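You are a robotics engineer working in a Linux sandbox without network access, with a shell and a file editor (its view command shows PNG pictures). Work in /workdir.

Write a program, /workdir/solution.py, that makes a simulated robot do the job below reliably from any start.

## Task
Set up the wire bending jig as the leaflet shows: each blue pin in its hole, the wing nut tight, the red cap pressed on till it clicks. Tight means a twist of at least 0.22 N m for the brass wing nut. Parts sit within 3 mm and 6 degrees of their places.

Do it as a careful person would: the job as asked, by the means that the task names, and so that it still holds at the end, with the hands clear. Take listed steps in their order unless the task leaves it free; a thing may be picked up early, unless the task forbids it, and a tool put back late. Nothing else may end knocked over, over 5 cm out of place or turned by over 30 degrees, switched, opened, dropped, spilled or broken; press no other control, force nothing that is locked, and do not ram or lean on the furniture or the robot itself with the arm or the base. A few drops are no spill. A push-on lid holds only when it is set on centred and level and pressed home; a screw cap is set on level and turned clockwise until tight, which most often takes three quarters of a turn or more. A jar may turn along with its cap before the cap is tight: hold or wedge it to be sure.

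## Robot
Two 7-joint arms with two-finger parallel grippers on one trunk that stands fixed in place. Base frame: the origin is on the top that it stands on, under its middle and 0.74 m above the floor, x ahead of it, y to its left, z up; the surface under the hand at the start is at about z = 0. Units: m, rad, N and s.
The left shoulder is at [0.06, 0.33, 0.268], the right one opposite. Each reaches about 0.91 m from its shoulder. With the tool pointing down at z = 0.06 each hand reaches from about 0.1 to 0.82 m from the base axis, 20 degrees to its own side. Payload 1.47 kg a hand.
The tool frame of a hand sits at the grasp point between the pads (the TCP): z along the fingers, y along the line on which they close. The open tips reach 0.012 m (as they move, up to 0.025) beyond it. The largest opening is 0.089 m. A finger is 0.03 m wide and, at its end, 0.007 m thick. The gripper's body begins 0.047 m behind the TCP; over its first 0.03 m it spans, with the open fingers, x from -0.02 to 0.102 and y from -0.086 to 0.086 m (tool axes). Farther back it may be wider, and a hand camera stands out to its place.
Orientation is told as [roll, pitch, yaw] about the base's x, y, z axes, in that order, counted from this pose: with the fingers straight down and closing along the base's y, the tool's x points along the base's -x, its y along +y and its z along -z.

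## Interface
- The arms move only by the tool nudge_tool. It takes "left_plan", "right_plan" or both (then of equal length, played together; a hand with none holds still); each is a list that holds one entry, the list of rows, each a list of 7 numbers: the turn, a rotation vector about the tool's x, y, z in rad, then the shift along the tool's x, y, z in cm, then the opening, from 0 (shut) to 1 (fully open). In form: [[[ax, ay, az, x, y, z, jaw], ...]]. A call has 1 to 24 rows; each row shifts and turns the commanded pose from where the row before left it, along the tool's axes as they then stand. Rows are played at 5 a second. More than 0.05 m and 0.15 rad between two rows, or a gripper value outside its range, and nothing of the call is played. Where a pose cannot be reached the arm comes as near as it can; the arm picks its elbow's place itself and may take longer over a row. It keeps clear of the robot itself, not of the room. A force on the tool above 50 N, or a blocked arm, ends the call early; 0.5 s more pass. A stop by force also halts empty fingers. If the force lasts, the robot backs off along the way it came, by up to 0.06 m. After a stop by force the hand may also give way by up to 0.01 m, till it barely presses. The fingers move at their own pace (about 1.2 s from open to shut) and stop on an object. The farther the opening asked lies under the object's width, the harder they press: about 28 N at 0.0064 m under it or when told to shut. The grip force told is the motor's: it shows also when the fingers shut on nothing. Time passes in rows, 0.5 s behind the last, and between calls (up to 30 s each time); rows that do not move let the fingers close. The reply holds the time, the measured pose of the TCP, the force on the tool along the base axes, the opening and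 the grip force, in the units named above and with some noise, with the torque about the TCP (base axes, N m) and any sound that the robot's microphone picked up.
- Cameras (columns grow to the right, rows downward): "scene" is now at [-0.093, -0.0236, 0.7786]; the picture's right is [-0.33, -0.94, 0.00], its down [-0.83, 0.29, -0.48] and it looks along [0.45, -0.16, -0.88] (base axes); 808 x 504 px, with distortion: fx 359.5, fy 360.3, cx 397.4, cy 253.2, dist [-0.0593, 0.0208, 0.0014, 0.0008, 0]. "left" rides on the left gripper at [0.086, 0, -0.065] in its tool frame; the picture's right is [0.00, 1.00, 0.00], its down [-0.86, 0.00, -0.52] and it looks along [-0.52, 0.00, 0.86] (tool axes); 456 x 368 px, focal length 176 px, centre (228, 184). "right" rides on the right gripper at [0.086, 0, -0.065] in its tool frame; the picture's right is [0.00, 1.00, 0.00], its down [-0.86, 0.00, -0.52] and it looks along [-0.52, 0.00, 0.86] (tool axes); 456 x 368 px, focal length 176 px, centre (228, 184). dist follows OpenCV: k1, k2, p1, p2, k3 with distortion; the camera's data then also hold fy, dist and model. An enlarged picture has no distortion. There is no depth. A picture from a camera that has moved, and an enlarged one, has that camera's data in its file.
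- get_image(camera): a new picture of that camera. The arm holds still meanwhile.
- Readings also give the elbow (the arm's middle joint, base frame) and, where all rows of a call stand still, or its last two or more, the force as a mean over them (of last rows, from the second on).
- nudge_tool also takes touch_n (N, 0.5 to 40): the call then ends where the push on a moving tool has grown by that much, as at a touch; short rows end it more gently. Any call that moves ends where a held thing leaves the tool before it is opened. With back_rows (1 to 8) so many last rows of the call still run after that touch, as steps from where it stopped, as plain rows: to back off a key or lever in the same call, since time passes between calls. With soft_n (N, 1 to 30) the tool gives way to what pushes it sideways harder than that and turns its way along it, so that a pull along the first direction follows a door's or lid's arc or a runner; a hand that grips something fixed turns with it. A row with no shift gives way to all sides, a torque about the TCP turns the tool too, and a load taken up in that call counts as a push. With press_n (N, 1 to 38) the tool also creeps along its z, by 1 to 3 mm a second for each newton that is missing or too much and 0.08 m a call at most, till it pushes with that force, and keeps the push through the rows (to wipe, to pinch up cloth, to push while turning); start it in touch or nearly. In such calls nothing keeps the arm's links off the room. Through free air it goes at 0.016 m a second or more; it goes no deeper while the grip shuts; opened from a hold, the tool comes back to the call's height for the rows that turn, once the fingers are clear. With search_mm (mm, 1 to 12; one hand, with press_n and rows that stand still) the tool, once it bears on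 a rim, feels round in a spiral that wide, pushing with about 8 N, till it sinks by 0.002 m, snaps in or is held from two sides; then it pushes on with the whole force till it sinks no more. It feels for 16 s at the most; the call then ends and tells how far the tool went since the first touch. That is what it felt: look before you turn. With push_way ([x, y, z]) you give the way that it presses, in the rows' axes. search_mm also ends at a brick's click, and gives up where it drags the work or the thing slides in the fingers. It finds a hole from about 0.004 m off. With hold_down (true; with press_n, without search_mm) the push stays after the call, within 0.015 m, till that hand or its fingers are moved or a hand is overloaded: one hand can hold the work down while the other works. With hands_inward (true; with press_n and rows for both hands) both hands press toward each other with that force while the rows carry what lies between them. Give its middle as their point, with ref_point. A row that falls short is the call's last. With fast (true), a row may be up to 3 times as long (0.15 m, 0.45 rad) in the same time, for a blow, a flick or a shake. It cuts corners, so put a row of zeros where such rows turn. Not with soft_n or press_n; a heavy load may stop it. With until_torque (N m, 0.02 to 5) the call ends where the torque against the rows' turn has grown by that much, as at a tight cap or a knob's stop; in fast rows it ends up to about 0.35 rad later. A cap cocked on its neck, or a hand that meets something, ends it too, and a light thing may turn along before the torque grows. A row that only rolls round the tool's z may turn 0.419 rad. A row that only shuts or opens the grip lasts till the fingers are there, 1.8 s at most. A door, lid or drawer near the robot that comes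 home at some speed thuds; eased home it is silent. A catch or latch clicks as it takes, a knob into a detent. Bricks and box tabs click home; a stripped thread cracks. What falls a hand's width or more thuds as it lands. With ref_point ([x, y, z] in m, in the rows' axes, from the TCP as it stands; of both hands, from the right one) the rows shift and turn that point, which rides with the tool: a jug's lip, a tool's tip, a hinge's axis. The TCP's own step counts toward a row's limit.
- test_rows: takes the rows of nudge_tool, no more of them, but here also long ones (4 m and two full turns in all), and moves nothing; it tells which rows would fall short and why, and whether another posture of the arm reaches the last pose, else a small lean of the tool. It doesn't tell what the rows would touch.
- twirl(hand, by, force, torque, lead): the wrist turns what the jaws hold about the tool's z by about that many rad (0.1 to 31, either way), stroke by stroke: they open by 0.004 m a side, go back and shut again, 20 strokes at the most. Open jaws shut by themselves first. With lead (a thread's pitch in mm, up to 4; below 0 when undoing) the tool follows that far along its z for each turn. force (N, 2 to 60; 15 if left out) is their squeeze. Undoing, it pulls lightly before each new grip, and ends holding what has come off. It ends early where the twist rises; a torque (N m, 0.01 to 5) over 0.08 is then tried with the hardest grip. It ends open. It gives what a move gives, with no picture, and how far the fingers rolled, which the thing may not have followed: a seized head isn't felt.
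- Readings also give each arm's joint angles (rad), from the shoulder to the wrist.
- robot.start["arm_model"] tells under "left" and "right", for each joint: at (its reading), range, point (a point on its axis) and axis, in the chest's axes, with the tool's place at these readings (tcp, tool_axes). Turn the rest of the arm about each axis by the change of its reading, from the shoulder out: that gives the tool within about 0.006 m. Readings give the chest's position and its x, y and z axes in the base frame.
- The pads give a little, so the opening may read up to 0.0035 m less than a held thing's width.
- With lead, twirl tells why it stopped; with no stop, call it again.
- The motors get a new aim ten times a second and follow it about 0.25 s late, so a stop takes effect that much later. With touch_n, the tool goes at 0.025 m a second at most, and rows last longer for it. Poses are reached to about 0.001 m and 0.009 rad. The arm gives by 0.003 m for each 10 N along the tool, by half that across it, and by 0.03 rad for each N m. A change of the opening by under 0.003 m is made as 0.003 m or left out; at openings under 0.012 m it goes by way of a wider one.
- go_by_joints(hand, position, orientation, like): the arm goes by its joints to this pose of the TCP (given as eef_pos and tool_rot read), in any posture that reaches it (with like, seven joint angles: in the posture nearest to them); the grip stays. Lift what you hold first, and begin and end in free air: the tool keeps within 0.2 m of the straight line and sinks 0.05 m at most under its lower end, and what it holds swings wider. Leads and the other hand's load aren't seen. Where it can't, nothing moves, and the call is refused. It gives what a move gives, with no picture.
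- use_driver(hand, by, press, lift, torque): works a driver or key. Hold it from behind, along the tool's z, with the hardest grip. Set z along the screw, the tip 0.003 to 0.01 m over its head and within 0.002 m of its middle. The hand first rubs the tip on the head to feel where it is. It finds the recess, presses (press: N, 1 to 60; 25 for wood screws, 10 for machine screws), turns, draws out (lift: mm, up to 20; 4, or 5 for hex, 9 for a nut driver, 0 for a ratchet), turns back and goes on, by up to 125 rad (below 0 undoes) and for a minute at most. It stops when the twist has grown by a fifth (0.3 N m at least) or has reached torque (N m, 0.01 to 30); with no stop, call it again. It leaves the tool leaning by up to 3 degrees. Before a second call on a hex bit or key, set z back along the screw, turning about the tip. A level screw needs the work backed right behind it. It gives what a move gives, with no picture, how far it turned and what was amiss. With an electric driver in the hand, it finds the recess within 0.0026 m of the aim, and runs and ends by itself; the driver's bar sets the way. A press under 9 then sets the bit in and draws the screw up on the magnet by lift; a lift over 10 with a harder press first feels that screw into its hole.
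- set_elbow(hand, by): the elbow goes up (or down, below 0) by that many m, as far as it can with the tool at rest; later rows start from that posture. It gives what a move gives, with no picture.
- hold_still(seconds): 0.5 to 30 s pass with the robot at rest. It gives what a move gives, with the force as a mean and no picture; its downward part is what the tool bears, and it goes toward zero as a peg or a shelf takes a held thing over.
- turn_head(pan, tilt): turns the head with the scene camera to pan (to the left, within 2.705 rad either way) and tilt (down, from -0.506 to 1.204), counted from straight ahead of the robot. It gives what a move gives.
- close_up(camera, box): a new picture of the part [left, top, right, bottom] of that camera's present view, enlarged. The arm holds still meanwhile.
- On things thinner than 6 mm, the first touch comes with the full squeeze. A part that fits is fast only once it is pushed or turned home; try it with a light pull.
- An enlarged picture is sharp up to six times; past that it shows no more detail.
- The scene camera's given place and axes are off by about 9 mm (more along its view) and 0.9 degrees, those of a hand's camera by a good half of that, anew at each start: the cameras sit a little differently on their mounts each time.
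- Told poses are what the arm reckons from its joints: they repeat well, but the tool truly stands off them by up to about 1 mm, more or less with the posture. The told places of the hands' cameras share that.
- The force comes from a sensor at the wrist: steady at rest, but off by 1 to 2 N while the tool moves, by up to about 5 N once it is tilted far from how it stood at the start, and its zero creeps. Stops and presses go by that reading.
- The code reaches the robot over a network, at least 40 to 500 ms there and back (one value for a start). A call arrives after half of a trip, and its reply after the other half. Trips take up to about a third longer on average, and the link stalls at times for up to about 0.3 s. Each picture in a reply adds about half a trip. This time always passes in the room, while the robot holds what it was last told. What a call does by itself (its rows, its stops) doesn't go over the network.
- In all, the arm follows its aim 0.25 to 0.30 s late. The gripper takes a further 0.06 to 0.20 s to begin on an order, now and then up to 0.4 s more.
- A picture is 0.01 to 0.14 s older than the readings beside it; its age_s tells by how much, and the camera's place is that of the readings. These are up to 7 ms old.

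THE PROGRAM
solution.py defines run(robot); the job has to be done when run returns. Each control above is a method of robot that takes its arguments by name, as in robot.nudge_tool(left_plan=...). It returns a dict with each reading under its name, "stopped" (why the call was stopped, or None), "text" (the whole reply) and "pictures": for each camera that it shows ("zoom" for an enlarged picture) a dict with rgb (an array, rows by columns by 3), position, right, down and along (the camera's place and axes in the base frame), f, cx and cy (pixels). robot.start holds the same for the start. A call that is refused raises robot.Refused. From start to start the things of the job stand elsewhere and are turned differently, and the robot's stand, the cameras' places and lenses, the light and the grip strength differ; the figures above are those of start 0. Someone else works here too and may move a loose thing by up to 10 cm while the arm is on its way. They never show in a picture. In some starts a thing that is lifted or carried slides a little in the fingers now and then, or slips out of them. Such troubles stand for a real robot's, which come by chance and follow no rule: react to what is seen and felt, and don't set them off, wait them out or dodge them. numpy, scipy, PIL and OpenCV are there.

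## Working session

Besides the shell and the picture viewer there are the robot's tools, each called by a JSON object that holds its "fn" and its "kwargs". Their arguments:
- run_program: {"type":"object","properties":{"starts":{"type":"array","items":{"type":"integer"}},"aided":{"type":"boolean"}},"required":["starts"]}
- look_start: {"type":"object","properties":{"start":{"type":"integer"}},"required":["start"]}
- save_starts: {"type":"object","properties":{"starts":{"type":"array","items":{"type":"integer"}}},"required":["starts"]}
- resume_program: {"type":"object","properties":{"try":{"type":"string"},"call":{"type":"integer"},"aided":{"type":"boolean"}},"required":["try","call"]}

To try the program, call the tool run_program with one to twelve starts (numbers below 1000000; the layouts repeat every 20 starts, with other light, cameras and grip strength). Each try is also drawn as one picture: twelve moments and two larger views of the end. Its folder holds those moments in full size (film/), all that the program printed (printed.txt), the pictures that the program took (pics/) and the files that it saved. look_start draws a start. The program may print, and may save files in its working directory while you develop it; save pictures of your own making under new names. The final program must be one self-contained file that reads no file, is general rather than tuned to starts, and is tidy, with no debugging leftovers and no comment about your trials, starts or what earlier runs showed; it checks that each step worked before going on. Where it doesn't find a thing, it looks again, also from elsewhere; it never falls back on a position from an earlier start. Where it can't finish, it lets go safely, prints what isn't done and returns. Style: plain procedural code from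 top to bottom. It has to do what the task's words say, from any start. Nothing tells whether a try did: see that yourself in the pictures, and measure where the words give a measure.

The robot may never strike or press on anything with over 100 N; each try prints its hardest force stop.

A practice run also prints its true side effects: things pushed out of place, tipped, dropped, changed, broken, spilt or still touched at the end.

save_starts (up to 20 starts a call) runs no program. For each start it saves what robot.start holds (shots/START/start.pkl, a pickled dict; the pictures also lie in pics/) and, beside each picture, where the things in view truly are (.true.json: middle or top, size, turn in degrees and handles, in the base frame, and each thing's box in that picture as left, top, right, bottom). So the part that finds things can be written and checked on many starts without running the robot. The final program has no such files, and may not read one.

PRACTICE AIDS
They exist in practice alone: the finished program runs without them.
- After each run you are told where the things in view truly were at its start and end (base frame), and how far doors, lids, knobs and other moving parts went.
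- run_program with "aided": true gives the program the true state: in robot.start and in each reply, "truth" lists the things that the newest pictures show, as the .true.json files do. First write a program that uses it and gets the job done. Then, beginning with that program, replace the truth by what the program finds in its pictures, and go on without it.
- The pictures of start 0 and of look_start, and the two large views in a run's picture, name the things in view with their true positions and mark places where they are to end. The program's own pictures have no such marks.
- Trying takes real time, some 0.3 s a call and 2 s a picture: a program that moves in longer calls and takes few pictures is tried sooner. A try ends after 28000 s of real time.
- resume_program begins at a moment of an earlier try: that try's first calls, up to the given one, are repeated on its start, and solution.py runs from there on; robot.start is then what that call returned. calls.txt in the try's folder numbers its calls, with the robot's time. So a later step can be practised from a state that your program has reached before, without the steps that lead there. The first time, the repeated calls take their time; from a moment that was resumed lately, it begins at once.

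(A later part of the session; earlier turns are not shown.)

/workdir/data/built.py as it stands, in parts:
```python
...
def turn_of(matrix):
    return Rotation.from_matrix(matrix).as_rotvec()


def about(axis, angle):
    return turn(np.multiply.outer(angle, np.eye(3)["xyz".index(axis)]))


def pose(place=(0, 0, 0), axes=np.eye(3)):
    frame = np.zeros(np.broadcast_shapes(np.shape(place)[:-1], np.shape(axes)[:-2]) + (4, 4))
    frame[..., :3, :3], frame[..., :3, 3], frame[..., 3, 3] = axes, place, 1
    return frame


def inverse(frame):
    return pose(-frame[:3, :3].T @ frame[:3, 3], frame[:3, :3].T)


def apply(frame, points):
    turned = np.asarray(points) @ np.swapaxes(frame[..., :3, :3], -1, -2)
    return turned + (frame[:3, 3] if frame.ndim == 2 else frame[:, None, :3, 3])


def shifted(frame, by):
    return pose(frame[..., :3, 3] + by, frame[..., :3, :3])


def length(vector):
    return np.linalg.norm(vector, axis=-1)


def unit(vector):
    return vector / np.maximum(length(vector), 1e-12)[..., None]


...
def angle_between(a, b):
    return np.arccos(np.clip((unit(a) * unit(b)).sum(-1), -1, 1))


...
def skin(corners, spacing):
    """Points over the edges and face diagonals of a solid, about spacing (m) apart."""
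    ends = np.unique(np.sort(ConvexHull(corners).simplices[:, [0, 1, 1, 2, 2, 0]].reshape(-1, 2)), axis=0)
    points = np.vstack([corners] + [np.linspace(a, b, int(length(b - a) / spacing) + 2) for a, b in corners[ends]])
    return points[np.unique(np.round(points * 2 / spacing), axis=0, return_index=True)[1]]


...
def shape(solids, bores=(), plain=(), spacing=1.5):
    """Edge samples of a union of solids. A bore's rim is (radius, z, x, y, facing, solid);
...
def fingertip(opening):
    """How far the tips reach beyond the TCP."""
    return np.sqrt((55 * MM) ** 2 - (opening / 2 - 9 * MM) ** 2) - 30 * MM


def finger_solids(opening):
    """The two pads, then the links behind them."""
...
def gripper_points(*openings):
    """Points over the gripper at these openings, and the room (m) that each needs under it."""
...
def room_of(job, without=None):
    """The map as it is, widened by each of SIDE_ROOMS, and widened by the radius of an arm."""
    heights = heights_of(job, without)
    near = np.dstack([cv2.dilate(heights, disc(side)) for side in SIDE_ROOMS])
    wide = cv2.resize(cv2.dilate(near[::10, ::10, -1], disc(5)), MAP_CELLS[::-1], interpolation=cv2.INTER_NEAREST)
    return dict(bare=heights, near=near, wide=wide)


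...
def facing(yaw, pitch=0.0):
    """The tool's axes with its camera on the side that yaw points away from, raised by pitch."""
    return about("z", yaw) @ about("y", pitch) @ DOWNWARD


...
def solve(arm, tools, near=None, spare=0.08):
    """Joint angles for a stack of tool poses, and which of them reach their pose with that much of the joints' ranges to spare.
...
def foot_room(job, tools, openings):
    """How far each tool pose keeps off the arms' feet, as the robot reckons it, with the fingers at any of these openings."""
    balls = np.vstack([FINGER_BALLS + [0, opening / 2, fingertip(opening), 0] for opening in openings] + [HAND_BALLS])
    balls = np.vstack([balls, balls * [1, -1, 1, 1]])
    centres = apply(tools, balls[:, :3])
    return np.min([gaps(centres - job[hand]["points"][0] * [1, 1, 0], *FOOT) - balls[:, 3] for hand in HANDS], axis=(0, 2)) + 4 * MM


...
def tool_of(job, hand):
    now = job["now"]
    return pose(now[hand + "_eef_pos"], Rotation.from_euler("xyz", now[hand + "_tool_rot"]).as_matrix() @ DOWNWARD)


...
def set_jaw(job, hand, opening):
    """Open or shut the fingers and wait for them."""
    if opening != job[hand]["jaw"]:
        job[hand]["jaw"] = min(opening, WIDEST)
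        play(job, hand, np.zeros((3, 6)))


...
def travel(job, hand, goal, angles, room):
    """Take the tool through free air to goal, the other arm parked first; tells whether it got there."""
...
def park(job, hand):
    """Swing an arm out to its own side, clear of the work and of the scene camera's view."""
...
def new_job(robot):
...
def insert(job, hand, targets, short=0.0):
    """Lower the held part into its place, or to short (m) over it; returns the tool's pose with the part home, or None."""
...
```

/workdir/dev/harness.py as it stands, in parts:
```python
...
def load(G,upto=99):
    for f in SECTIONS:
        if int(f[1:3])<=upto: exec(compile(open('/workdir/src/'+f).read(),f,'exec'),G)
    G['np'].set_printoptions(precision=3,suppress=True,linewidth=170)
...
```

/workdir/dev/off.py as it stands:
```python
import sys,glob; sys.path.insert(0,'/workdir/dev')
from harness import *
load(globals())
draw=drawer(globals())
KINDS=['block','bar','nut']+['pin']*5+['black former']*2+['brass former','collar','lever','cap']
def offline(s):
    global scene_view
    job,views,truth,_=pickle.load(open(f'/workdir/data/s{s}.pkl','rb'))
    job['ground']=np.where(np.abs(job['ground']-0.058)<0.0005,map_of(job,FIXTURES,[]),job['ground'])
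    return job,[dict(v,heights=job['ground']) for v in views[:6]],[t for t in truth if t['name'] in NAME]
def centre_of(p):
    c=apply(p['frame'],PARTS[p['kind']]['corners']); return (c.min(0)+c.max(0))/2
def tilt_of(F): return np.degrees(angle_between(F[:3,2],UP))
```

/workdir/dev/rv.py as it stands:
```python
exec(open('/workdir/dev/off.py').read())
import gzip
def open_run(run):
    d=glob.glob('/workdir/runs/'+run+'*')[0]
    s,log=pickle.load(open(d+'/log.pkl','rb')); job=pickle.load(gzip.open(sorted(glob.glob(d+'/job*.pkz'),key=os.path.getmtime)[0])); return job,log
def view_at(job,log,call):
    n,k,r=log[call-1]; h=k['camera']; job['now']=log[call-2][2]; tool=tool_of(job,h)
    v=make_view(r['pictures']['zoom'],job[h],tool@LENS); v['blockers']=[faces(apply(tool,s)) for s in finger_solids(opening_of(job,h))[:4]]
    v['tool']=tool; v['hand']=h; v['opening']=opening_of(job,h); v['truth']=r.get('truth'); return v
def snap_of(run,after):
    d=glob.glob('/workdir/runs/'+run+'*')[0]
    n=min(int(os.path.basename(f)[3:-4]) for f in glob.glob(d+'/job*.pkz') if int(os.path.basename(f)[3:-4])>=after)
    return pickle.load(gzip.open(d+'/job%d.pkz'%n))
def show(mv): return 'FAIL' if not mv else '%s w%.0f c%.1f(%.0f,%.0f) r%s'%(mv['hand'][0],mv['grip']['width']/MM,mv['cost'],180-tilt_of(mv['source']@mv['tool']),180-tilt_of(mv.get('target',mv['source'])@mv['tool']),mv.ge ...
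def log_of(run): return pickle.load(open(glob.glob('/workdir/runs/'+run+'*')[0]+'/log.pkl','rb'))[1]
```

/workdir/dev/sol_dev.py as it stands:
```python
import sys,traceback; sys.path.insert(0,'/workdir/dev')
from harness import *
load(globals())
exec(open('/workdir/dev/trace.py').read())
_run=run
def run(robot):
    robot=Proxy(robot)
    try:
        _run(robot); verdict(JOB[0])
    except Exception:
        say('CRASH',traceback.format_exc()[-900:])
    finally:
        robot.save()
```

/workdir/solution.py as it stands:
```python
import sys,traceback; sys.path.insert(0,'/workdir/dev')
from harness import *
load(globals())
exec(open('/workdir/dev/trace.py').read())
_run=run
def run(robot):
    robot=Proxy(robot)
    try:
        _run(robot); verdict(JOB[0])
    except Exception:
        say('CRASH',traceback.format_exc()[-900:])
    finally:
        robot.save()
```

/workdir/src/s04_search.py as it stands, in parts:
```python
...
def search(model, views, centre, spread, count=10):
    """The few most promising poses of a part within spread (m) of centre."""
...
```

View /workdir/pics/m.png

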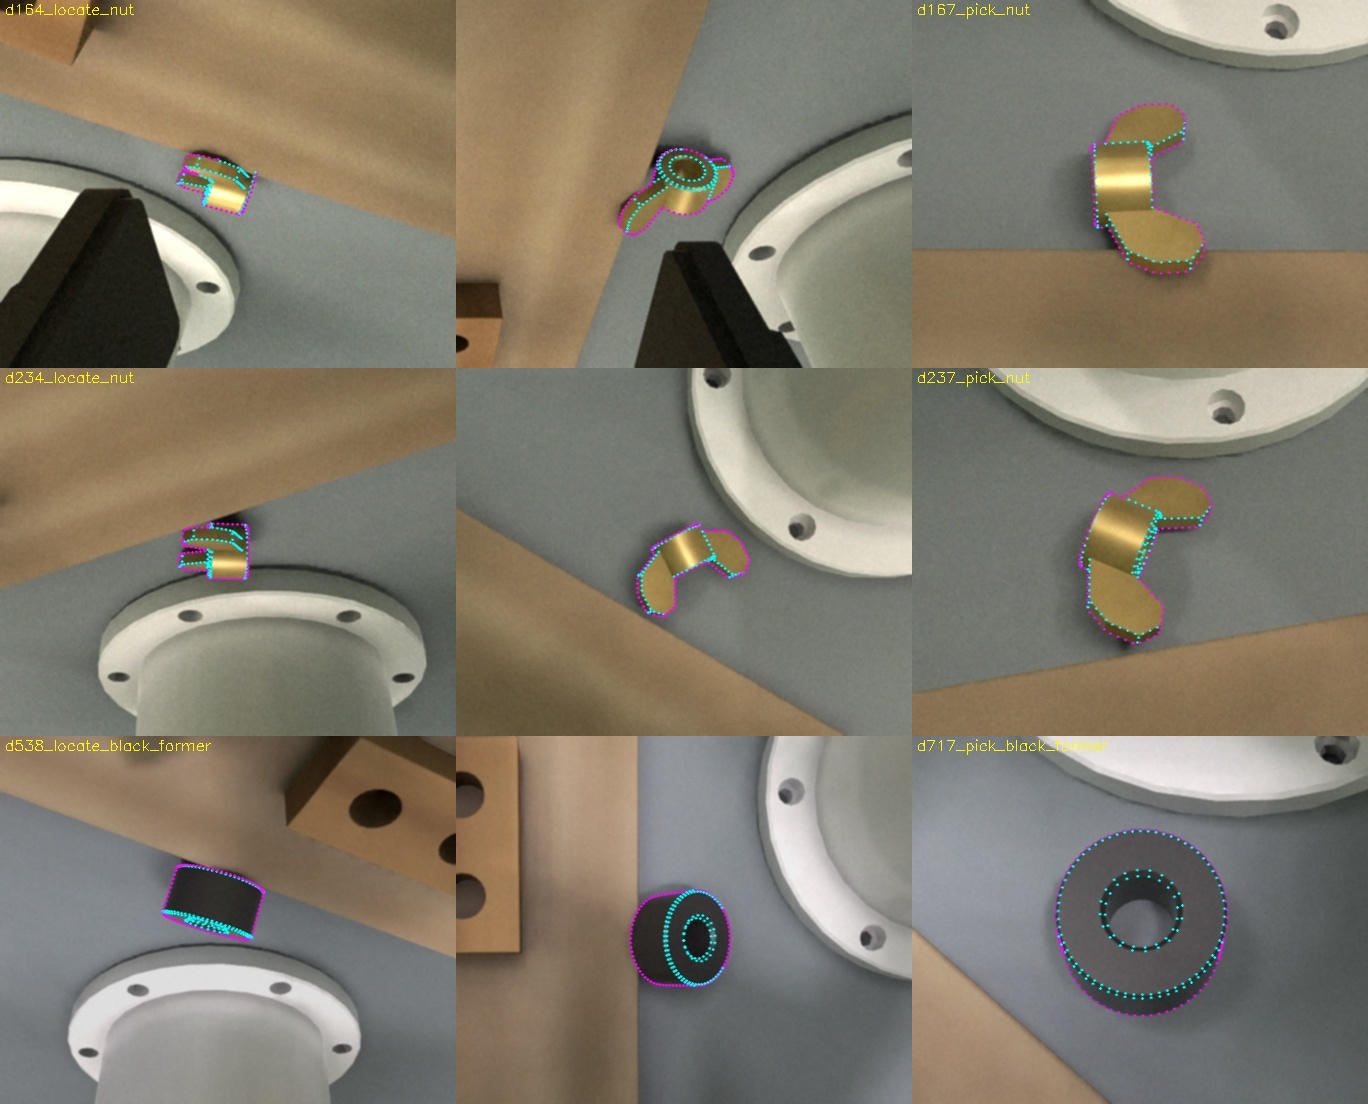

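```bash
cd /workdir; cat dev/sol_keep.py; cat dev/t37.py | head -30
```

```text
import sys,traceback,re; sys.path.insert(0,'/workdir/dev')
from harness import *
load(globals())
JAW=[1.0]
def row_between(a,b):
    r=inverse(a)@b
    return [*map(float,turn_of(r[:3,:3])),*map(float,100*r[:3,3]),JAW[0]]
def run(robot):
    job=new_job(robot)
    for h in HANDS: park(job,h)
    rng=np.random.default_rng(int(abs(robot.start['left_eef_pos'][0])*1e4)); out=[]
    for h in HANDS:
        arm=job[h]; foot=arm['points'][0]*[1,1,0]
        start=pose(foot+[0.3,0,0.25],facing(0.0))
        travel(job,h,start,solve(arm,start[None])[0][0],dict(room_of(job)))
        here=tool_of(job,h); t0=time.time(); n=0
        while n<400:
            w=(0.0,0.02,0.035,0.055)[n//100]
            if w!=arm['jaw']: set_jaw(job,h,w); JAW[0]=w/WIDEST
            who=h if rng.random()<0.7 else other_hand(h)
            f=job[who]['points'][0]*[1,1,0]
            phi=rng.uniform(-1.2,1.2) if who==h else rng.uniform(0,1.3)*(1 if h=='left' else -1)
            d=np.array([np.cos(phi),np.sin(phi),0]); z=rng.uniform(0.0,0.14)
            axes=facing(rng.uniform(-np.pi,np.pi),rng.uniform(-1.1,1.1))@about('x',rng.normal()*0.05)
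            line=pose(f+np.arange(0.06,0.25,MM)[:,None]*d+z*UP,axes)
            G=np.vstack([skin(np.vstack(finger_solids(w)),12*MM)]+[skin(np.array(b),20*MM) for b in BODY]); P=apply(line,G)
            k=np.argmax((length(P[...,:2]-f[:2])-np.interp(P[...,2],(0.08,0.12),(0.074,0.064))).min(1)>0.010)
            if k==0 or k>80: continue
            j,ok=solve(arm,line[k][None])
            if not ok[0] or abs(j[0,6])>2.6: continue
            n+=1
            a=shifted(line[k],0.02*d); far=shifted(line[k],0.1*d)
            mid=pose(foot+[0.33,0,0.15],axes)
            rows=[row_between(here,mid),row_between(mid,far),row_between(far,a)]+[row_between(a,shifted(a,-0.0018*d))]*21
            try: r=robot.test_rows(**{h+'_plan':[rows]})
            except robot.Refused as e: r=dict(text='REFUSED '+str(e))
            out.append(dict(w=w,h=h,who=who,a=a,d=d,text=r['text']))
            
        set_jaw(job,h,WIDEST); park(job,h)
    pickle.dump((out,{h:{k:v for k,v in job[h].items()} for h in HANDS}),open('keep.pkl','wb'))
exec(open('/workdir/dev/rv.py').read())
import re,collections
rows=[]
for run in ('028','029'):
  for s in (0,1):
    out,arms=pickle.load(open('/workdir/runs/%s_start%d/keep.pkl'%(run,s),'rb'))
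    for o in out:
        f=arms[o['who']]['points'][0]*[1,1,0]; w=o.get('w',WIDEST)
        m=re.search(r'\(row (\d+): ([^;]*); short by ([\d.]+) m and ([\d.]+)',o['text'])
        if not m: rows.append((shifted(o['a'],-0.0018*19*o['d']-f),w,0)); continue
        row=int(m.group(1))
        if 'body' in m.group(2) and row>=3: rows.append((shifted(o['a'],(float(m.group(3))-0.0018*(row-3))*o['d']-f),w,1))
T=np.array([r[0] for r in rows]); W=np.array([r[1] for r in rows]); HIT=np.array([r[2] for r in rows])>0
pickle.dump((T,W,HIT),open('/workdir/data/keep2.pkl','wb'))
J={h:dict(points=np.array([[0.,0,0]])) for h in HANDS}
fr=foot_room(J,T)/MM
for w in np.unique(W):
    m=(W==w)&HIT; P=apply(T[m],np.vstack([skin(np.vstack(finger_solids(w)),12*MM)]+[skin(np.array(b),20*MM) for b in BODY]))
    act=(length(P[...,:2])-np.interp(P[...,2],(0.08,0.12),(0.074,0.064))).min(1)/MM
    print(w,m.sum(),((W==w)&~HIT).sum(),np.percentile(fr[m],[1,5,25,50,75,95,99]).round(),np.percentile(act,[1,5,25,50,75,95,99]).round())
```

```bash
cd /workdir; cat > dev/sol_keep2.py <<'EOF'
import sys,traceback,re; sys.path.insert(0,'/workdir/dev')
from harness import *
load(globals())
JAW=[1.0]
def row_between(a,b):
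    r=inverse(a)@b
    return [*map(float,turn_of(r[:3,:3])),*map(float,100*r[:3,3]),JAW[0]]
def run(robot):
    job=new_job(robot)
    for h in HANDS: park(job,h)
    rng=np.random.default_rng(int(abs(robot.start['left_eef_pos'][0])*1e4)+7); out=[]
    for h in HANDS:
        arm=job[h]; foot=arm['points'][0]*[1,1,0]
        start=pose(foot+[0.3,0,0.25],facing(0.0))
        travel(job,h,start,solve(arm,start[None])[0][0],dict(room_of(job)))
        here=tool_of(job,h); n=0
        while n<500:
            w=(0.0,0.015,0.028,0.042,0.06)[n//100]
            if w!=arm['jaw']: set_jaw(job,h,w); JAW[0]=w/WIDEST
            phi=rng.uniform(-1.4,1.4)
            d=np.array([np.cos(phi),np.sin(phi),0]); z=rng.uniform(0.0,0.05)
            lean=rng.uniform(0.15,1.2); psi=phi+np.pi+rng.normal()*0.55
            zax=np.array([np.cos(psi)*np.sin(lean),np.sin(psi)*np.sin(lean),-np.cos(lean)])
            y=unit(np.cross(UP,zax)); axes=np.array([np.cross(y,zax),y,zax]).T@about('z',rng.choice([0,np.pi])+rng.normal()*0.25)
            line=pose(f_:=foot+np.arange(0.05,0.25,MM)[:,None]*d+z*UP-fingertip(w)*zax,axes)
            k=np.argmax(foot_room(job,line,[w])>0.008)
            if k==0 or k>100: continue
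            if apply(line[k],gripper_points(w)[0])[:,2].min()<-0.006: continue
            j,ok=solve(arm,line[k][None])
            if not ok[0]: continue
            n+=1
            a=shifted(line[k],0.014*d); far=shifted(line[k],0.1*d)
            mid=pose(foot+[0.33,0,0.15],axes)
            rows=[row_between(here,mid),row_between(mid,far),row_between(far,a)]+[row_between(a,shifted(a,-0.0013*d))]*21
            try: r=robot.test_rows(**{h+'_plan':[rows]})
            except robot.Refused as e: r=dict(text='REFUSED '+str(e))
            out.append(dict(w=w,h=h,who=h,a=a,d=d,text=r['text'],here=here,j=j[0]))
        set_jaw(job,h,WIDEST); park(job,h)
    pickle.dump((out,{h:{k:v for k,v in job[h].items()} for h in HANDS}),open('keep.pkl','wb'))
EOF
cp dev/sol_keep2.py solution.py
```

```text
(no output)
```

{"fn": "run_program", "kwargs": {"starts": [0,1,2]}}

```text
start 0: the program ran to its end; ended at 202 s after 1030 calls; force stops 0; side effects: none; picture: runs/031_start0/film.png
truly, at the start (base frame, m): blue forming pin middle [0.409, 0.278, 0.034], turned 177.0 degrees; blue forming pin middle [0.376, 0.265, 0.034], turned -137.0 degrees; blue forming pin middle [0.392, 0.191, 0.034], turned -89.0 degrees; blue forming pin middle [0.495, 0.1, 0.034], turned 132.0 degrees; blue forming pin middle [0.45, 0.065, 0.034], turned -90.0 degrees; large black former middle [0.341, 0.151, 0.022], turned 65.0 degrees; large black former middle [0.225, -0.142, 0.022], turned -179.0 degrees; small brass former middle [0.27, -0.029, 0.022], turned -11.0 degrees; yellow stop block middle [0.197, 0.134, 0.015], turned 177.0 degrees; green clamp bar middle [0.207, -0.333, 0.014], turned -131.0 degrees; white pivot collar middle [0.355, -0.287,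 0.019], turned 41.0 degrees; bending lever middle [0.45, -0.395, 0.028], turned 0.0 degrees; drilled jig plate middle [0.385, -0.12, 0.041], turned -90.0 degrees; bending jig work board middle [0.365, -0.12, 0.014], turned -90.0 degrees; bending jig leaflet middle [0.631, -0.103, 0.133], turned -90.0 degrees
truly, at the end (base frame, m): blue forming pin middle [0.409, 0.278, 0.034], turned 177.0 degrees; blue forming pin middle [0.376, 0.265, 0.034], turned -137.0 degrees; blue forming pin middle [0.392, 0.191, 0.034], turned -89.0 degrees; blue forming pin middle [0.495, 0.1, 0.034], turned 132.0 degrees; blue forming pin middle [0.45, 0.065, 0.034], turned -90.0 degrees; large black former middle [0.341, 0.151, 0.022], turned 65.0 degrees; large black former middle [0.225, -0.142, 0.022], turned -179.0 degrees; small brass former middle [0.27, -0.029, 0.022], turned -11.0 degrees; yellow stop block middle [0.197, 0.134, 0.015], turned 177.0 degrees; green clamp bar middle [0.207, -0.333, 0.014], turned -131.0 degrees; white pivot collar middle [0.355, -0.287, 0.019], turned 41.0 degrees; bending lever middle [0.45, -0.395, 0.028], turned 0.0 degrees; brass wing nut middle [0.203, -0.425, 0.01], turned 54.0 degrees; red pivot cap middle [0.234, -0.484, 0.022], turned -48.0 degrees

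start 1: the program ran to its end; ended at 293 s after 1026 calls; force stops 0; side effects: none; picture: runs/031_start1/film.png
truly, at the start (base frame, m): blue forming pin middle [0.44, 0.195, 0.034], turned 92.0 degrees; blue forming pin middle [0.438, 0.233, 0.034], turned 100.0 degrees; blue forming pin middle [0.317, 0.358, 0.034], turned -84.0 degrees; blue forming pin middle [0.463, 0.148, 0.034], turned 75.0 degrees; blue forming pin middle [0.455, -0.136, 0.034], turned -142.0 degrees; large black former middle [0.21, 0.057, 0.022], turned -88.0 degrees; large black former middle [0.211, 0.133, 0.022], turned -127.0 degrees; small brass former middle [0.168, -0.062, 0.022], turned -4.0 degrees; yellow stop block middle [0.27, 0.307, 0.029], turned 175.0 degrees; green clamp bar middle [0.176, -0.285, 0.024], turned -122.0 degrees; white pivot collar middle [0.284, -0.445, 0.019], turned -97.0 degrees; bending lever middle [0.4, -0.345, 0.028], turned 0.0 degrees; brass wing nut middle [0.151, -0.361, 0.01], turned -177.0 degrees; red pivot cap middle [0.29, -0.387, 0.022], turned -38.0 degrees; bending jig leaflet middle [0.594, 0.039, 0.133], turned -92.0 degrees; drilled jig plate middle [0.335, -0.07, 0.041], turned -90.0 degrees
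truly, at the end (base frame, m): blue forming pin middle [0.44, 0.195, 0.034], turned 92.0 degrees; blue forming pin middle [0.438, 0.233, 0.034], turned 100.0 degrees; blue forming pin middle [0.317, 0.358, 0.034], turned -84.0 degrees; blue forming pin middle [0.463, 0.148, 0.034], turned 75.0 degrees; blue forming pin middle [0.455, -0.136, 0.034], turned -142.0 degrees; large black former middle [0.21, 0.057, 0.022], turned -88.0 degrees; large black former middle [0.211, 0.133, 0.022], turned -127.0 degrees; small brass former middle [0.168, -0.062, 0.022], turned -4.0 degrees; yellow stop block middle [0.27, 0.307, 0.029], turned 175.0 degrees; green clamp bar middle [0.176, -0.285, 0.024], turned -122.0 degrees; white pivot collar middle [0.284, -0.445, 0.019], turned -97.0 degrees; bending lever middle [0.4, -0.345, 0.028], turned 0.0 degrees; brass wing nut middle [0.151, -0.361, 0.01], turned -177.0 degrees; red pivot cap middle [0.29, -0.387, 0.022], turned -38.0 degrees

start 2: the program ran to its end; ended at 112 s after 1024 calls; force stops 0; side effects: none; picture: runs/031_start2/film.png
truly, at the start (base frame, m): blue forming pin middle [0.471, 0.283, 0.02], turned -167.0 degrees; blue forming pin middle [0.45, 0.421, 0.034], turned -37.0 degrees; blue forming pin middle [0.332, 0.445, 0.034], turned -156.0 degrees; blue forming pin middle [0.36, 0.174, 0.034], turned -115.0 degrees; blue forming pin middle [0.464, 0.019, 0.034], turned 56.0 degrees; large black former middle [0.312, 0.203, 0.022], turned -119.0 degrees; large black former middle [0.202, 0.182, 0.022], turned -70.0 degrees; small brass former middle [0.193, 0.235, 0.022], turned 73.0 degrees; yellow stop block middle [0.12, 0.231, 0.015], turned 60.0 degrees;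 green clamp bar middle [0.182, -0.217, 0.024], turned 102.0 degrees; white pivot collar middle [0.168, -0.11, 0.019], turned 174.0 degrees; bending lever middle [0.4, -0.245, 0.028], turned 0.0 degrees; brass wing nut middle [0.14, -0.191, 0.008], turned 179.0 degrees; red pivot cap middle [0.276, -0.36, 0.022], turned 173.0 degrees; drilled jig plate middle [0.335, 0.03, 0.041], turned -90.0 degrees; bending jig leaflet middle [0.595, 0.03, 0.133], turned -90.0 degrees
truly, at the end (base frame, m): blue forming pin middle [0.471, 0.283, 0.02], turned -167.0 degrees; blue forming pin middle [0.45, 0.421, 0.034], turned -37.0 degrees; blue forming pin middle [0.332, 0.445, 0.034], turned -156.0 degrees; blue forming pin middle [0.36, 0.174, 0.034], turned -115.0 degrees; blue forming pin middle [0.464, 0.019, 0.034], turned 56.0 degrees; large black former middle [0.312, 0.203, 0.022], turned -119.0 degrees; large black former middle [0.202, 0.182, 0.022], turned -70.0 degrees; small brass former middle [0.193, 0.235, 0.022], turned 73.0 degrees; yellow stop block middle [0.12, 0.231, 0.015], turned 60.0 degrees; green clamp bar middle [0.182, -0.217, 0.024], turned 102.0 degrees; white pivot collar middle [0.168, -0.11, 0.019], turned 174.0 degrees; bending lever middle [0.4, -0.245, 0.028], turned 0.0 degrees; brass wing nut middle [0.14, -0.191, 0.008], turned 179.0 degrees; red pivot cap middle [0.276, -0.36, 0.022], turned 173.0 degrees; orange work t-shirt middle [0.304, 0.608, 0.04], its own corners (two of the hem, then the upper outer ends) [[0.307, 0.726, 0.007], [0.315, 0.59, 0.001], [0.197, 0.707, 0.005], [0.37, 0.687, 0.001]], the middle of its top edge [0.284, 0.479, 0.01], 13% lying open
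```

```bash
cd /workdir; cp dev/sol_dev.py solution.py; cat > dev/t54.py <<'EOF'
exec(open('/workdir/dev/rv.py').read())
import re,collections
rows=[]; why=collections.Counter()
for d,step in [(d,0.0018) for d in glob.glob('/workdir/runs/02[89]_*')]+[(d,0.0013) for d in glob.glob('/workdir/runs/031_*')]:
    out,arms=pickle.load(open(d+'/keep.pkl','rb'))
    for o in out:
        f=arms[o['who']]['points'][0]*[1,1,0]; w=o.get('w',WIDEST)
        m=re.search(r'\(row (\d+): ([^;]*); short by ([\d.]+) m and ([\d.]+)',o['text'])
        why[(step,m.group(2) if m else None,min(int(m.group(1)),4) if m else 0)]+=1
        if m and 'body' in m.group(2) and int(m.group(1))>=3:
            rows.append((shifted(o['a'],-step*(int(m.group(1))-3)*o['d']-f),w,float(m.group(3)),float(m.group(4)),o['who']=='left',o['h']=='left',step,int(m.group(1))))
print(why)
T=np.array([r[0] for r in rows]); X=np.array([r[1:] for r in rows],float)
pickle.dump((T,X),open('/workdir/data/keep3.pkl','wb'))
J={h:dict(points=np.array([[0.,0,0]])) for h in HANDS}
for step in (0.0018,0.0013):
  for w in np.unique(X[:,0]):
    m=(X[:,0]==w)&(X[:,5]==step)
    if m.any(): print(step,w,m.sum(),np.percentile((foot_room(J,T[m],[w])+X[m,1])/MM,[1,5,25,50,75,95,99]).round(1),np.percentile(X[m,1]/MM,[5,50,95]),np.percentile(X[m,2],[5,50,95]))
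print(out[0]['text'])
EOF
python dev/t54.py
```

```text
Counter({(0.0013, "the arm would meet the robot's body", 4): 2138, (0.0018, "the arm would meet the robot's body", 4): 1660, (0.0013, 'joint 2, 7 at its end (1 is at the shoulder)', 1): 462, (0.0018, "the arm would meet the robot's body", 2): 282, (0.0018, None, 0): 266, (0.0013, "the arm would meet the robot's body", 1): 189, (0.0018, 'joint 7 at its end (1 is at the shoulder)', 2): 138, (0.0013, "the arm would meet the robot's body", 3): 130, (0.0018, 'joint 2, 4 at its end (1 is at the shoulder)', 1): 103, (0.0018, 'the arm would meet the other arm', 4): 67, (0.0018, "the arm would meet the robot's body", 1): 50, (0.0018, 'joint 4, 7 at its end (1 is at the shoulder)', 1): 47, (0.0013, None, 0): 30, (0.0018, 'joint 7 at its end (1 is at the shoulder)', 1): 28, (0.0018, 'joint 2, 7 at its end (1 is at the shoulder)', 1): 27, (0.0013, 'joint 7 at its end (1 is at the shoulder)', 1): 22, (0.0018, 'joint 2, 7 at its end (1 is at the shoulder)', 2): 18, (0.0013, "the arm would meet the robot's body", 2): 18, (0.0018, 'joint 4, 7 at its end (1 is at the shoulder)', 2): 16, (0.0018, 'joint 4 at its end (1 is at the shoulder)', 1): 14, (0.0018, "the arm would meet the robot's body", 3): 14, (0.0018, 'joint 4 at its end (1 is at the shoulder)', 2): 12, (0.0018, 'joint 1, 2 at its end (1 is at the shoulder)', 3): 12, (0.0018, 'the arm is stretched', 2): 11, (0.0018, 'joint 1, 2 at its end (1 is at the shoulder)', 4): 11, (0.0018, 'joint 2, 4, 7 at its end (1 is at the shoulder)', 1): 8, (0.0013, 'joint 1 at its end (1 is at the shoulder)', 2): 8, (0.0018, 'joint 1 at its end (1 is at the shoulder)', 3): 4, (0.0018, 'joint 1, 6 at its end (1 is at the shoulder)', 2): 3, (0.0018, 'joint 7 at its end (1 is at the shoulder)',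 3): 2, (0.0018, 'joint 1 at its end (1 is at the shoulder)', 2): 2, (0.0013, 'joint 1, 2 at its end (1 is at the shoulder)', 2): 2, (0.0018, 'joint 1, 2 at its end (1 is at the shoulder)', 2): 1, (0.0018, 'joint 1, 2, 6 at its end (1 is at the shoulder)', 2): 1, (0.0018, 'joint 1, 7 at its end (1 is at the shoulder)', 2): 1, (0.0018, 'joint 1 at its end (1 is at the shoulder)', 4): 1, (0.0018, 'joint 1, 2, 5 at its end (1 is at the shoulder)', 4): 1, (0.0013, 'joint 4 at its end (1 is at the shoulder)', 2): 1})
0.0018 0.0 238 [-1.7 -0.4  2.3  4.2  5.8  8.4 89.5] [3. 4. 5.] [0. 0. 0.]
0.0018 0.02 255 [-0.6  0.8  3.2  5.1  6.7  9.7 11.8] [3. 4. 5.] [0. 0. 0.]
0.0018 0.035 219 [-0.7  0.9  3.3  4.9  6.1  9.4 63. ] [3. 4. 5.] [0. 0. 0.]
0.0018 0.055 225 [-1.1  0.1  2.6  4.4  5.8  8.1 10. ] [3. 4. 5.] [0. 0. 0.]
0.0018 0.089 737 [-1.6 -0.2  2.6  4.2  5.7  7.8  9. ] [3. 4. 5.] [0. 0. 0.]
0.0013 0.0 452 [-0.6  1.3  4.4  8.5 11.9 32.7 45.8] [ 3.  4. 11.] [0. 0. 0.]
0.0013 0.015 453 [ 1.1  2.1  4.8  8.6 11.9 17.8 41. ] [3. 4. 4.] [0. 0. 0.]
0.0013 0.028 441 [ 1.   2.2  5.   9.5 12.  17.9 43.8] [3. 4. 4.] [0. 0. 0.]
0.0013 0.042 466 [ 0.3  1.7  4.8  8.6 12.  16.  50.1] [3. 4. 4.] [0. 0. 0.]
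0.0013 0.06 456 [-0.   1.6  5.2  9.4 11.8 33.4 55.3] [ 3.  4. 11.] [0. 0. 0.]
left hand would fall short: row 15, 16, 17, 18, 19, 20, 21, 22, 23, 24 (row 15: the arm would meet the robot's body; short by 0.004 m and 0.0 rad; no clear posture reaches the last pose from here)
```

```bash
cd /workdir; cat > dev/t55.py <<'EOF'
exec(open('/workdir/dev/rv.py').read())
T,X=pickle.load(open('/workdir/data/keep3.pkl','rb'))
J={h:dict(points=np.array([[0.,0,0]])) for h in HANDS}
m=(X[:,5]==0.0013)&(X[:,6]>3); T,X=T[m],X[m]
res=np.array([foot_room(J,t[None],[w])[0] for t,w in zip(T,X[:,0])])/MM+X[:,1]/MM
tip=T[:,:3,3]+T[:,:3,2]*fingertip(X[:,0])[:,None]
phi=np.degrees(np.arctan2(tip[:,1],tip[:,0])); lean=np.degrees(angle_between(T[:,:3,2],-UP)); up=T[:,2,0]>0
def tab(a,ea,b,eb,v,sel):
    print('      ',*['%9.0f'%e for e in eb[:-1]])
    for i in range(len(ea)-1):
        print('%6.0f'%ea[i],*[('%5.1f±%3.1f'%(np.median(v[k]),v[k].std()) if k.sum()>2 else ' '*9) for j in range(len(eb)-1) for k in [sel&(a>=ea[i])&(a<ea[i+1])&(b>=eb[j])&(b<eb[j+1])]])
for side in (1,0):
    print('left' if side else 'right'); tab(tip[:,2]/MM,np.arange(0,51,10),phi,np.arange(-80,81,20),res,X[:,3]==side)
for u in (1,0): print('up',u); tab(lean,np.arange(10,71,10),tip[:,2]/MM,np.arange(0,51,10),res,up==u)
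EOF
python dev/t55.py
```

```text
left
             -80       -60       -40       -20         0        20        40        60
     0   2.9±1.7   3.6±1.8   4.3±3.1   6.3±1.7   5.2±2.2   4.8±2.6   6.5±2.5   3.1±1.1
    10   7.6±4.4   5.1±4.6   7.6±4.4   7.8±3.5   6.6±3.7   8.8±4.4   7.3±3.8   7.5±3.5
    20  11.2±4.9  11.9±3.4  11.8±3.4  11.4±3.7  10.2±3.1   9.7±3.8   9.7±3.5   8.5±3.2
    30  10.8±3.8   8.6±3.5  10.2±3.8   9.0±3.5   8.8±3.7   9.9±3.6   9.5±3.4   8.5±4.3
    40   8.2±3.9   8.2±4.2   8.6±4.0   6.6±3.8   9.1±4.0   5.0±4.2   3.3±4.4   8.8±4.2
right
             -80       -60       -40       -20         0        20        40        60
     0   4.4±2.3   5.7±2.9   4.9±3.3   5.1±4.4   5.2±3.4   3.9±1.8   1.8±3.7   3.5±1.9
    10   7.2±3.5   8.8±4.3   7.3±3.7   7.0±3.9   8.4±3.9   6.4±3.4   7.3±4.6   5.9±3.8
    20   7.8±4.1   9.9±3.1  10.1±4.3  11.4±2.8   9.7±3.4  10.5±4.2   7.2±4.6  10.9±4.3
    30   6.9±4.0  10.0±4.1   9.9±3.8   9.5±3.6  10.5±3.4   8.8±3.8   8.9±3.4   6.3±3.8
    40   7.1±4.2   4.6±5.2   4.8±4.5   8.5±4.1   9.7±3.6   9.9±4.0   9.8±4.1   8.5±4.1
up 1
               0        10        20        30        40
    10                       9.3±2.1             7.6±1.8
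    20   6.3±3.3   7.3±2.7   8.1±3.2   7.4±2.7   6.5±3.4
    30   4.4±3.4   6.1±4.1   7.8±3.4   8.6±3.5   7.3±4.7
    40   4.1±2.4   6.7±3.5  11.1±2.7  11.0±1.9  10.9±2.4
    50   3.7±1.9  10.1±3.7  13.4±2.4  12.0±2.3  11.0±2.7
    60   3.2±2.1  10.9±4.4  14.3±2.3  11.7±2.7   9.9±2.5
up 0
               0        10        20        30        40
    10                                                  
    20                       6.0±0.8   3.9±1.3   2.4±0.6
    30   4.0±1.5   5.1±1.1   6.0±1.4   3.6±1.3   2.3±1.2
    40             5.1±1.4   6.0±1.5   3.9±1.4   2.6±1.7
    50                                 3.1±1.1   2.0±1.0
    60                                                  
```

```bash
cd /workdir; cat > dev/t56.py <<'EOF'
exec(open('/workdir/dev/rv.py').read())
T,X=pickle.load(open('/workdir/data/keep3.pkl','rb'))
J={h:dict(points=np.array([[0.,0,0]])) for h in HANDS}
r0=np.array([foot_room(J,t[None],[w])[0] for t,w in zip(T,X[:,0])])/MM+X[:,1]/MM
m=(X[:,6]>3)&(r0<24); T,X=T[m],X[m]
R,p,W,S=T[:,:3,:3],T[:,:3,3]/MM,X[:,0]/MM,X[:,1]/MM; tipz=fingertip(X[:,0])/MM
def model(B,G,side,jac=False):
    # B (nb,4), G (ng,4), side (ng,) in -1,0,1
    L=np.tile(G[:,:3],(len(T),1,1)); L[...,1]+=side*W[:,None]/2; L[...,2]+=np.abs(side)*tipz[:,None]
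    P=np.einsum('nij,nkj->nki',R,L)+p[:,None]
    D=P[:,:,None]-B[:,:3]; d=length(D); g=d-G[:,3,None]-B[:,3]
    k=g.reshape(len(T),-1).argmin(1); i,j=k//len(B),k%len(B); n=np.arange(len(T))
    r=g[n,i,j]+S
    if not jac: return r,i,j
    u=D[n,i,j]/d[n,i,j,None]; JB=np.zeros((len(T),len(B),4)); JG=np.zeros((len(T),len(G),4))
    JB[n,j,:3]=-u; JB[n,j,3]=-1; JG[n,i,:3]=np.einsum('nij,ni->nj',R,u); JG[n,i,3]=-1
    return r,np.c_[JB.reshape(len(T),-1),JG.reshape(len(T),-1)]
def fit(B,G,side,its=25):
    for _ in range(its):
        r,Jm=model(B,G,side,True); w=1/(1+(r/1.5)**2)
        dx=np.linalg.solve(Jm.T@(Jm*w[:,None])+0.05*np.eye(Jm.shape[1]),-Jm.T@(w*r)); dx/=max(1,np.abs(dx).max()/6)
        B=B+dx[:B.size].reshape(B.shape); G=G+dx[B.size:].reshape(G.shape)
    r=model(B,G,side)[0]; return np.log1p((r/1.5)**2).sum(),B,G,side
rng=np.random.default_rng(int(sys.argv[1]))
B=np.array([(16,0,60,62),(9,0,113,56),(5,0,175,56),(2,0,220,58),(-1,0,270,59.)])
F=FINGER_BALLS/MM; H=HAND_BALLS/MM
G=np.vstack([F,F*[1,-1,1,1],H,(H*[1,-1,1,1])[[0,2,3]]]); side=np.r_[1,1,1,-1,-1,-1,np.zeros(8)]
best=fit(B,G,side); t0=time.time()
while time.time()-t0<400:
    c,B,G,side=best; B,G,side=B.copy(),G.copy(),side.copy(); r,i,j=model(B,G,side); a=rng.random()
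    if a<0.45:
        n=rng.choice(len(r),p=np.clip(r,0,8)**2/(np.clip(r,0,8)**2).sum()); g=G[i[n]]+np.r_[rng.normal(size=3)*8,-rng.uniform(0,8)]; s=side[i[n]]
        G=np.vstack([G,g]); side=np.r_[side,s]
    elif a<0.6:
        B=np.vstack([B,B[rng.choice(j)]+np.r_[rng.normal(size=3)*[4,2,20],-rng.uniform(0,6)]])
    elif a<0.75:
        k=rng.integers(len(G)); G=np.delete(G,k,0); side=np.delete(side,k)
    elif a<0.8 and len(B)>2: B=np.delete(B,rng.integers(len(B)),0)
    else: G+=rng.normal(size=G.shape)*2; B+=rng.normal(size=B.shape)*1.5
    new=fit(B,G,side,14)
    if new[0]+12*(len(new[1])+len(new[2]))<c+12*(len(best[1])+len(best[2])): best=new
c,B,G,side=best; r,i,j=model(B,G,side)
print(round(c),np.percentile(r,[1,5,25,50,75,95,99]).round(1)); print(np.c_[B,np.bincount(j,minlength=len(B))].round(1)); o=np.lexsort((-G[:,2],side)); print(np.c_[side,G,np.bincount(i,minlength=len(G))][o].round(1))
pickle.dump(best,open('/workdir/data/balls%s.pkl'%sys.argv[1],'wb'))
EOF
export OMP_NUM_THREADS=1; (python dev/t56.py 0 >/tmp/a.txt 2>&1 & python dev/t56.py 1 > /tmp/b.txt 2>&1; wait); paste /tmp/a.txt /tmp/b.txt | expand -t 56
```

```text
2212 [-5.1 -2.9 -0.8  0.   0.9  3.1  5.9]               2308 [-5.7 -3.2 -0.9 -0.   0.9  3.2  6.2]
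[[ 11.4   0.6  54.7  57.1 244. ]                        [[  16.5   -0.1   69.9   62.1  773. ]
 [ -9.1   0.7 120.   55.1  54. ]                         [  17.5   -0.3  126.5   50.4  304. ]
 [  2.1  -0.4 160.1  55.1 177. ]                         [  15.7    0.1  154.8   51.8  316. ]
 [  0.9   0.9 208.7  58.9  54. ]                         [   0.8   -0.7  213.    61.9   30. ]
 [ 45.8  -9.4 394.9 119.4   7. ]                         [  87.3   15.3  247.3   -2.2    6. ]
 [ 16.6  -0.1  70.5  56.6 669. ]                         [   2.8   -0.2  161.8   59.9  192. ]
 [ 17.2  -0.3 126.6  45.1 310. ]                         [  15.8   -0.1   55.    62.2 1128. ]
 [ 13.9   0.1 155.1  48.  318. ]                         [  -8.1    0.7  121.3   60.5   67. ]
 [ 38.4  29.8  44.2  20.1 250. ]                         [  54.8   16.3   42.5   21.   220. ]
 [ 60.5  27.2  40.3   5.6 146. ]                         [  58.4  -16.5   41.    17.5  143. ]
 [ 27.1 -32.8  44.5  22.5 165. ]                         [  64.8   -0.5   40.3   14.2  140. ]
 [ 43.3 -27.6  44.   18.6 193. ]                         [  35.9  -46.1  117.6    7.9   58. ]
 [ 62.9 -18.3  40.4   7.5 137. ]                         [  33.8  -21.2   46.3   34.9  210. ]
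 [ 30.6 -52.9 118.2  -1.5  48. ]                         [  39.7   30.8   43.2   23.9  209. ]]
 [ 66.1  15.3  39.7   5.3 133. ]                        [[ -1.   17.2  -8.    0.4   4.1 323. ]
 [ 59.1  -1.4  42.5  14.6 198. ]                         [ -1.   14.1  -2.2   0.1   7.3 279. ]
 [ 16.9  -0.1  59.9  56.1 693. ]]                        [ -1.  -10.5  -3.2  -3.7  12.6 758. ]
[[  -1.    19.5   -8.7    1.     7.6  295. ]             [ -1.    0.3  -1.  -21.3  23.9 126. ]
 [  -1.    13.5   -2.5   -0.    13.2  283. ]             [ -1.  -26.9 -74.8 -51.9 -27.4  41. ]
 [  -1.   -14.8   -6.6   -1.2   12.6  393. ]             [ -1.    4.5 -58.  -65.8   0.6  28. ]
 [  -1.   -10.5   -1.5   -3.1   17.3  316. ]             [  0.    3.2  39.1 -38.3  19.7  44. ]
 [  -1.     0.2   -0.1  -18.3   29.2  204. ]             [  0.    3.7 -31.  -53.7  33.5  51. ]
 [  -1.     0.2  -54.3  -67.    10.    67. ]             [  0.  104.7 -18.3 -62.6  -3.6 108. ]
 [   0.     3.6   38.2  -39.3   26.3   43. ]             [  0.   98.6  10.6 -71.5   8.  174. ]
 [   0.     3.   -29.1  -53.4   40.2   66. ]             [  0.   96.   -5.5 -77.8  13.9 127. ]
 [   0.   105.1  -17.8  -62.9    2.2  165. ]             [  0.  -40.8 -13.9 -92.5  21.5  51. ]
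 [   0.   107.1   20.1  -63.7   -0.3   92. ]             [  0.  -44.4  16.3 -96.9  19.4  43. ]
 [   0.    96.7    3.7  -78.4   19.3  159. ]             [  1.   19.6  -0.4   3.9   1.  204. ]
 [   0.   -22.4    0.1 -108.4   49.6   82. ]             [  1.   16.8   7.1   0.6   4.7 411. ]
 [   1.    16.     6.4   -0.3   11.4  421. ]             [  1.  -11.3   3.2  -3.4  11.9 755. ]
 [   1.    13.1    1.4   -0.8   13.8  168. ]             [  1.    0.5  -0.  -17.6  23.5 150. ]
 [   1.   -11.3    3.3   -3.8   17.6  747. ]             [  1.   -1.4  39.1 -75.8  20.5 123. ]]
 [   1.    -0.    -0.1  -15.1   28.   153. ]            
 [   1.     1.2   -3.1  -35.1   32.8   23. ]            
 [   1.    -1.9   42.6  -74.3   22.5  119. ]]           
```

```bash
cd /workdir; cat > dev/t57.py <<'EOF'
exec(open('/workdir/dev/rv.py').read())
T,X=pickle.load(open('/workdir/data/keep3.pkl','rb'))
J={h:dict(points=np.array([[0.,0,0]])) for h in HANDS}
r0=np.array([foot_room(J,t[None],[w])[0] for t,w in zip(T,X[:,0])])/MM+X[:,1]/MM
m=(X[:,6]>3)&(r0<24); T,X=T[m],X[m]; S=X[:,1]/MM
def pts(w):
    so=finger_solids(w)+[np.array(b) for b in BODY]; P=[skin(s,5*MM if k<4 else 10*MM) for k,s in enumerate(so)]
    return np.vstack(P),np.concatenate([np.full(len(q),k) for k,q in enumerate(P)])
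PT={w:pts(w) for w in np.unique(X[:,0])}
N=300; P=np.zeros((len(T),N,3)); O=np.zeros((len(T),N),int); L=np.zeros((len(T),N,3))
for n in range(len(T)):
    q,o=PT[X[n,0]]; w=apply(T[n],q)/MM; d=np.hypot(np.hypot(w[:,0]-14,w[:,1])-60,np.minimum(w[:,2]-40,0))*np.sign(np.hypot(w[:,0]-14,w[:,1])-60); k=np.argsort(d)[:N]; P[n]=w[k]; O[n]=o[k]; L[n]=q[k]/MM
pickle.dump((P,O,L,S,X,T),open('/workdir/data/keep4.pkl','wb'))
def cyl(P,x0,r,z0,z1):
    a=np.hypot(P[...,0]-x0,P[...,1])-r; b=np.maximum(z0-P[...,2],P[...,2]-z1)
    return np.hypot(np.maximum(a,0),np.maximum(b,0))+np.minimum(np.maximum(a,b),0)
def res(x,full=False):
    d=np.minimum(cyl(P,*x[:4]),cyl(P,x[4],x[5],x[6],400))-x[7]-np.r_[0,x[8:]][np.array([0,0,1,1,2,2,3,4,5,6,7])[O]]
    return (d.min(1)+S,d.argmin(1)) if full else d.min(1)+S
for x0 in ([16,58,40,80,3,50,100,12],[16,50,45,150,3,50,160,18]):
    r=least_squares(res,np.r_[x0,np.zeros(7)],loss='soft_l1',max_nfev=30); e,k=res(r.x,True); n=np.arange(len(T))
    print(r.x.round(1),np.percentile(e,[1,5,25,50,75,95,99]).round(1))
    for o in np.unique(O[n,k]): print(o,(O[n,k]==o).sum(),np.percentile(e[O[n,k]==o],[5,25,50,75,95]).round(1),np.percentile(P[n,k,2][O[n,k]==o],[5,50,95]).round())
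EOF
python dev/t57.py
```

```text
[ 16.5  88.2   7.8 116.4   8.8  84.1  83.3 -20.3  -0.9   1.6  -4.   -3.5 -31.2   8.9   0.3] [-6.5 -3.5 -0.8  0.   0.8  3.5  6.5]
0 1400 [-1.9 -0.7 -0.1  0.6  2.3] [ 32.  50. 125.]
1 1401 [-1.8 -0.6  0.1  0.7  2.1] [ 32.  50. 122.]
2 85 [-4.1 -1.2  0.3  1.1  3.8] [ 36.  67. 138.]
3 81 [-3.5 -1.4 -0.1  1.1  2.8] [ 35.  72. 143.]
4 147 [-6.4 -2.6  0.5  3.   6.6] [ 52. 132. 185.]
5 132 [-6.7 -3.4 -0.5  2.5  5.7] [ 46. 138. 186.]
6 21 [-4.4 -2.4  0.4  1.   1.4] [ 64. 161. 195.]
7 91 [-6.5 -2.2  0.1  3.1  6. ] [109. 162. 246.]
9 438 [-5.  -1.9  0.   2.3  5.3] [135. 156. 178.]
[  16.5  215.4 -119.7  256.6    7.4  213.5  -11.  -147.6   -1.8    1.2   -8.2   -3.5   -8.7   -9.6   -2. ] [-8.8 -5.1 -0.9  0.   0.9  5.   8.2]
0 1408 [-4.  -0.8 -0.1  0.7  3.3] [ 32.  50. 110.]
1 1399 [-2.9 -0.7  0.1  0.7  2.9] [ 31.  50. 107.]
2 62 [-3.6 -1.6  0.3  1.8  3.4] [ 36.  77. 145.]
3 61 [-3.5 -1.6  0.1  1.2  2.5] [ 34.  84. 149.]
4 163 [-6.4 -2.1  0.5  2.9  5.7] [ 52. 110. 183.]
5 154 [-7.1 -3.8 -0.3  2.   5.5] [ 45. 109. 186.]
6 3 [-0.9 -0.7 -0.5  0.   0.4] [194. 194. 202.]
7 86 [-6.8 -2.8  0.4  2.5  7.5] [105. 175. 246.]
8 460 [-8.9 -3.1 -0.1  4.2  8.3] [108. 151. 163.]
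```

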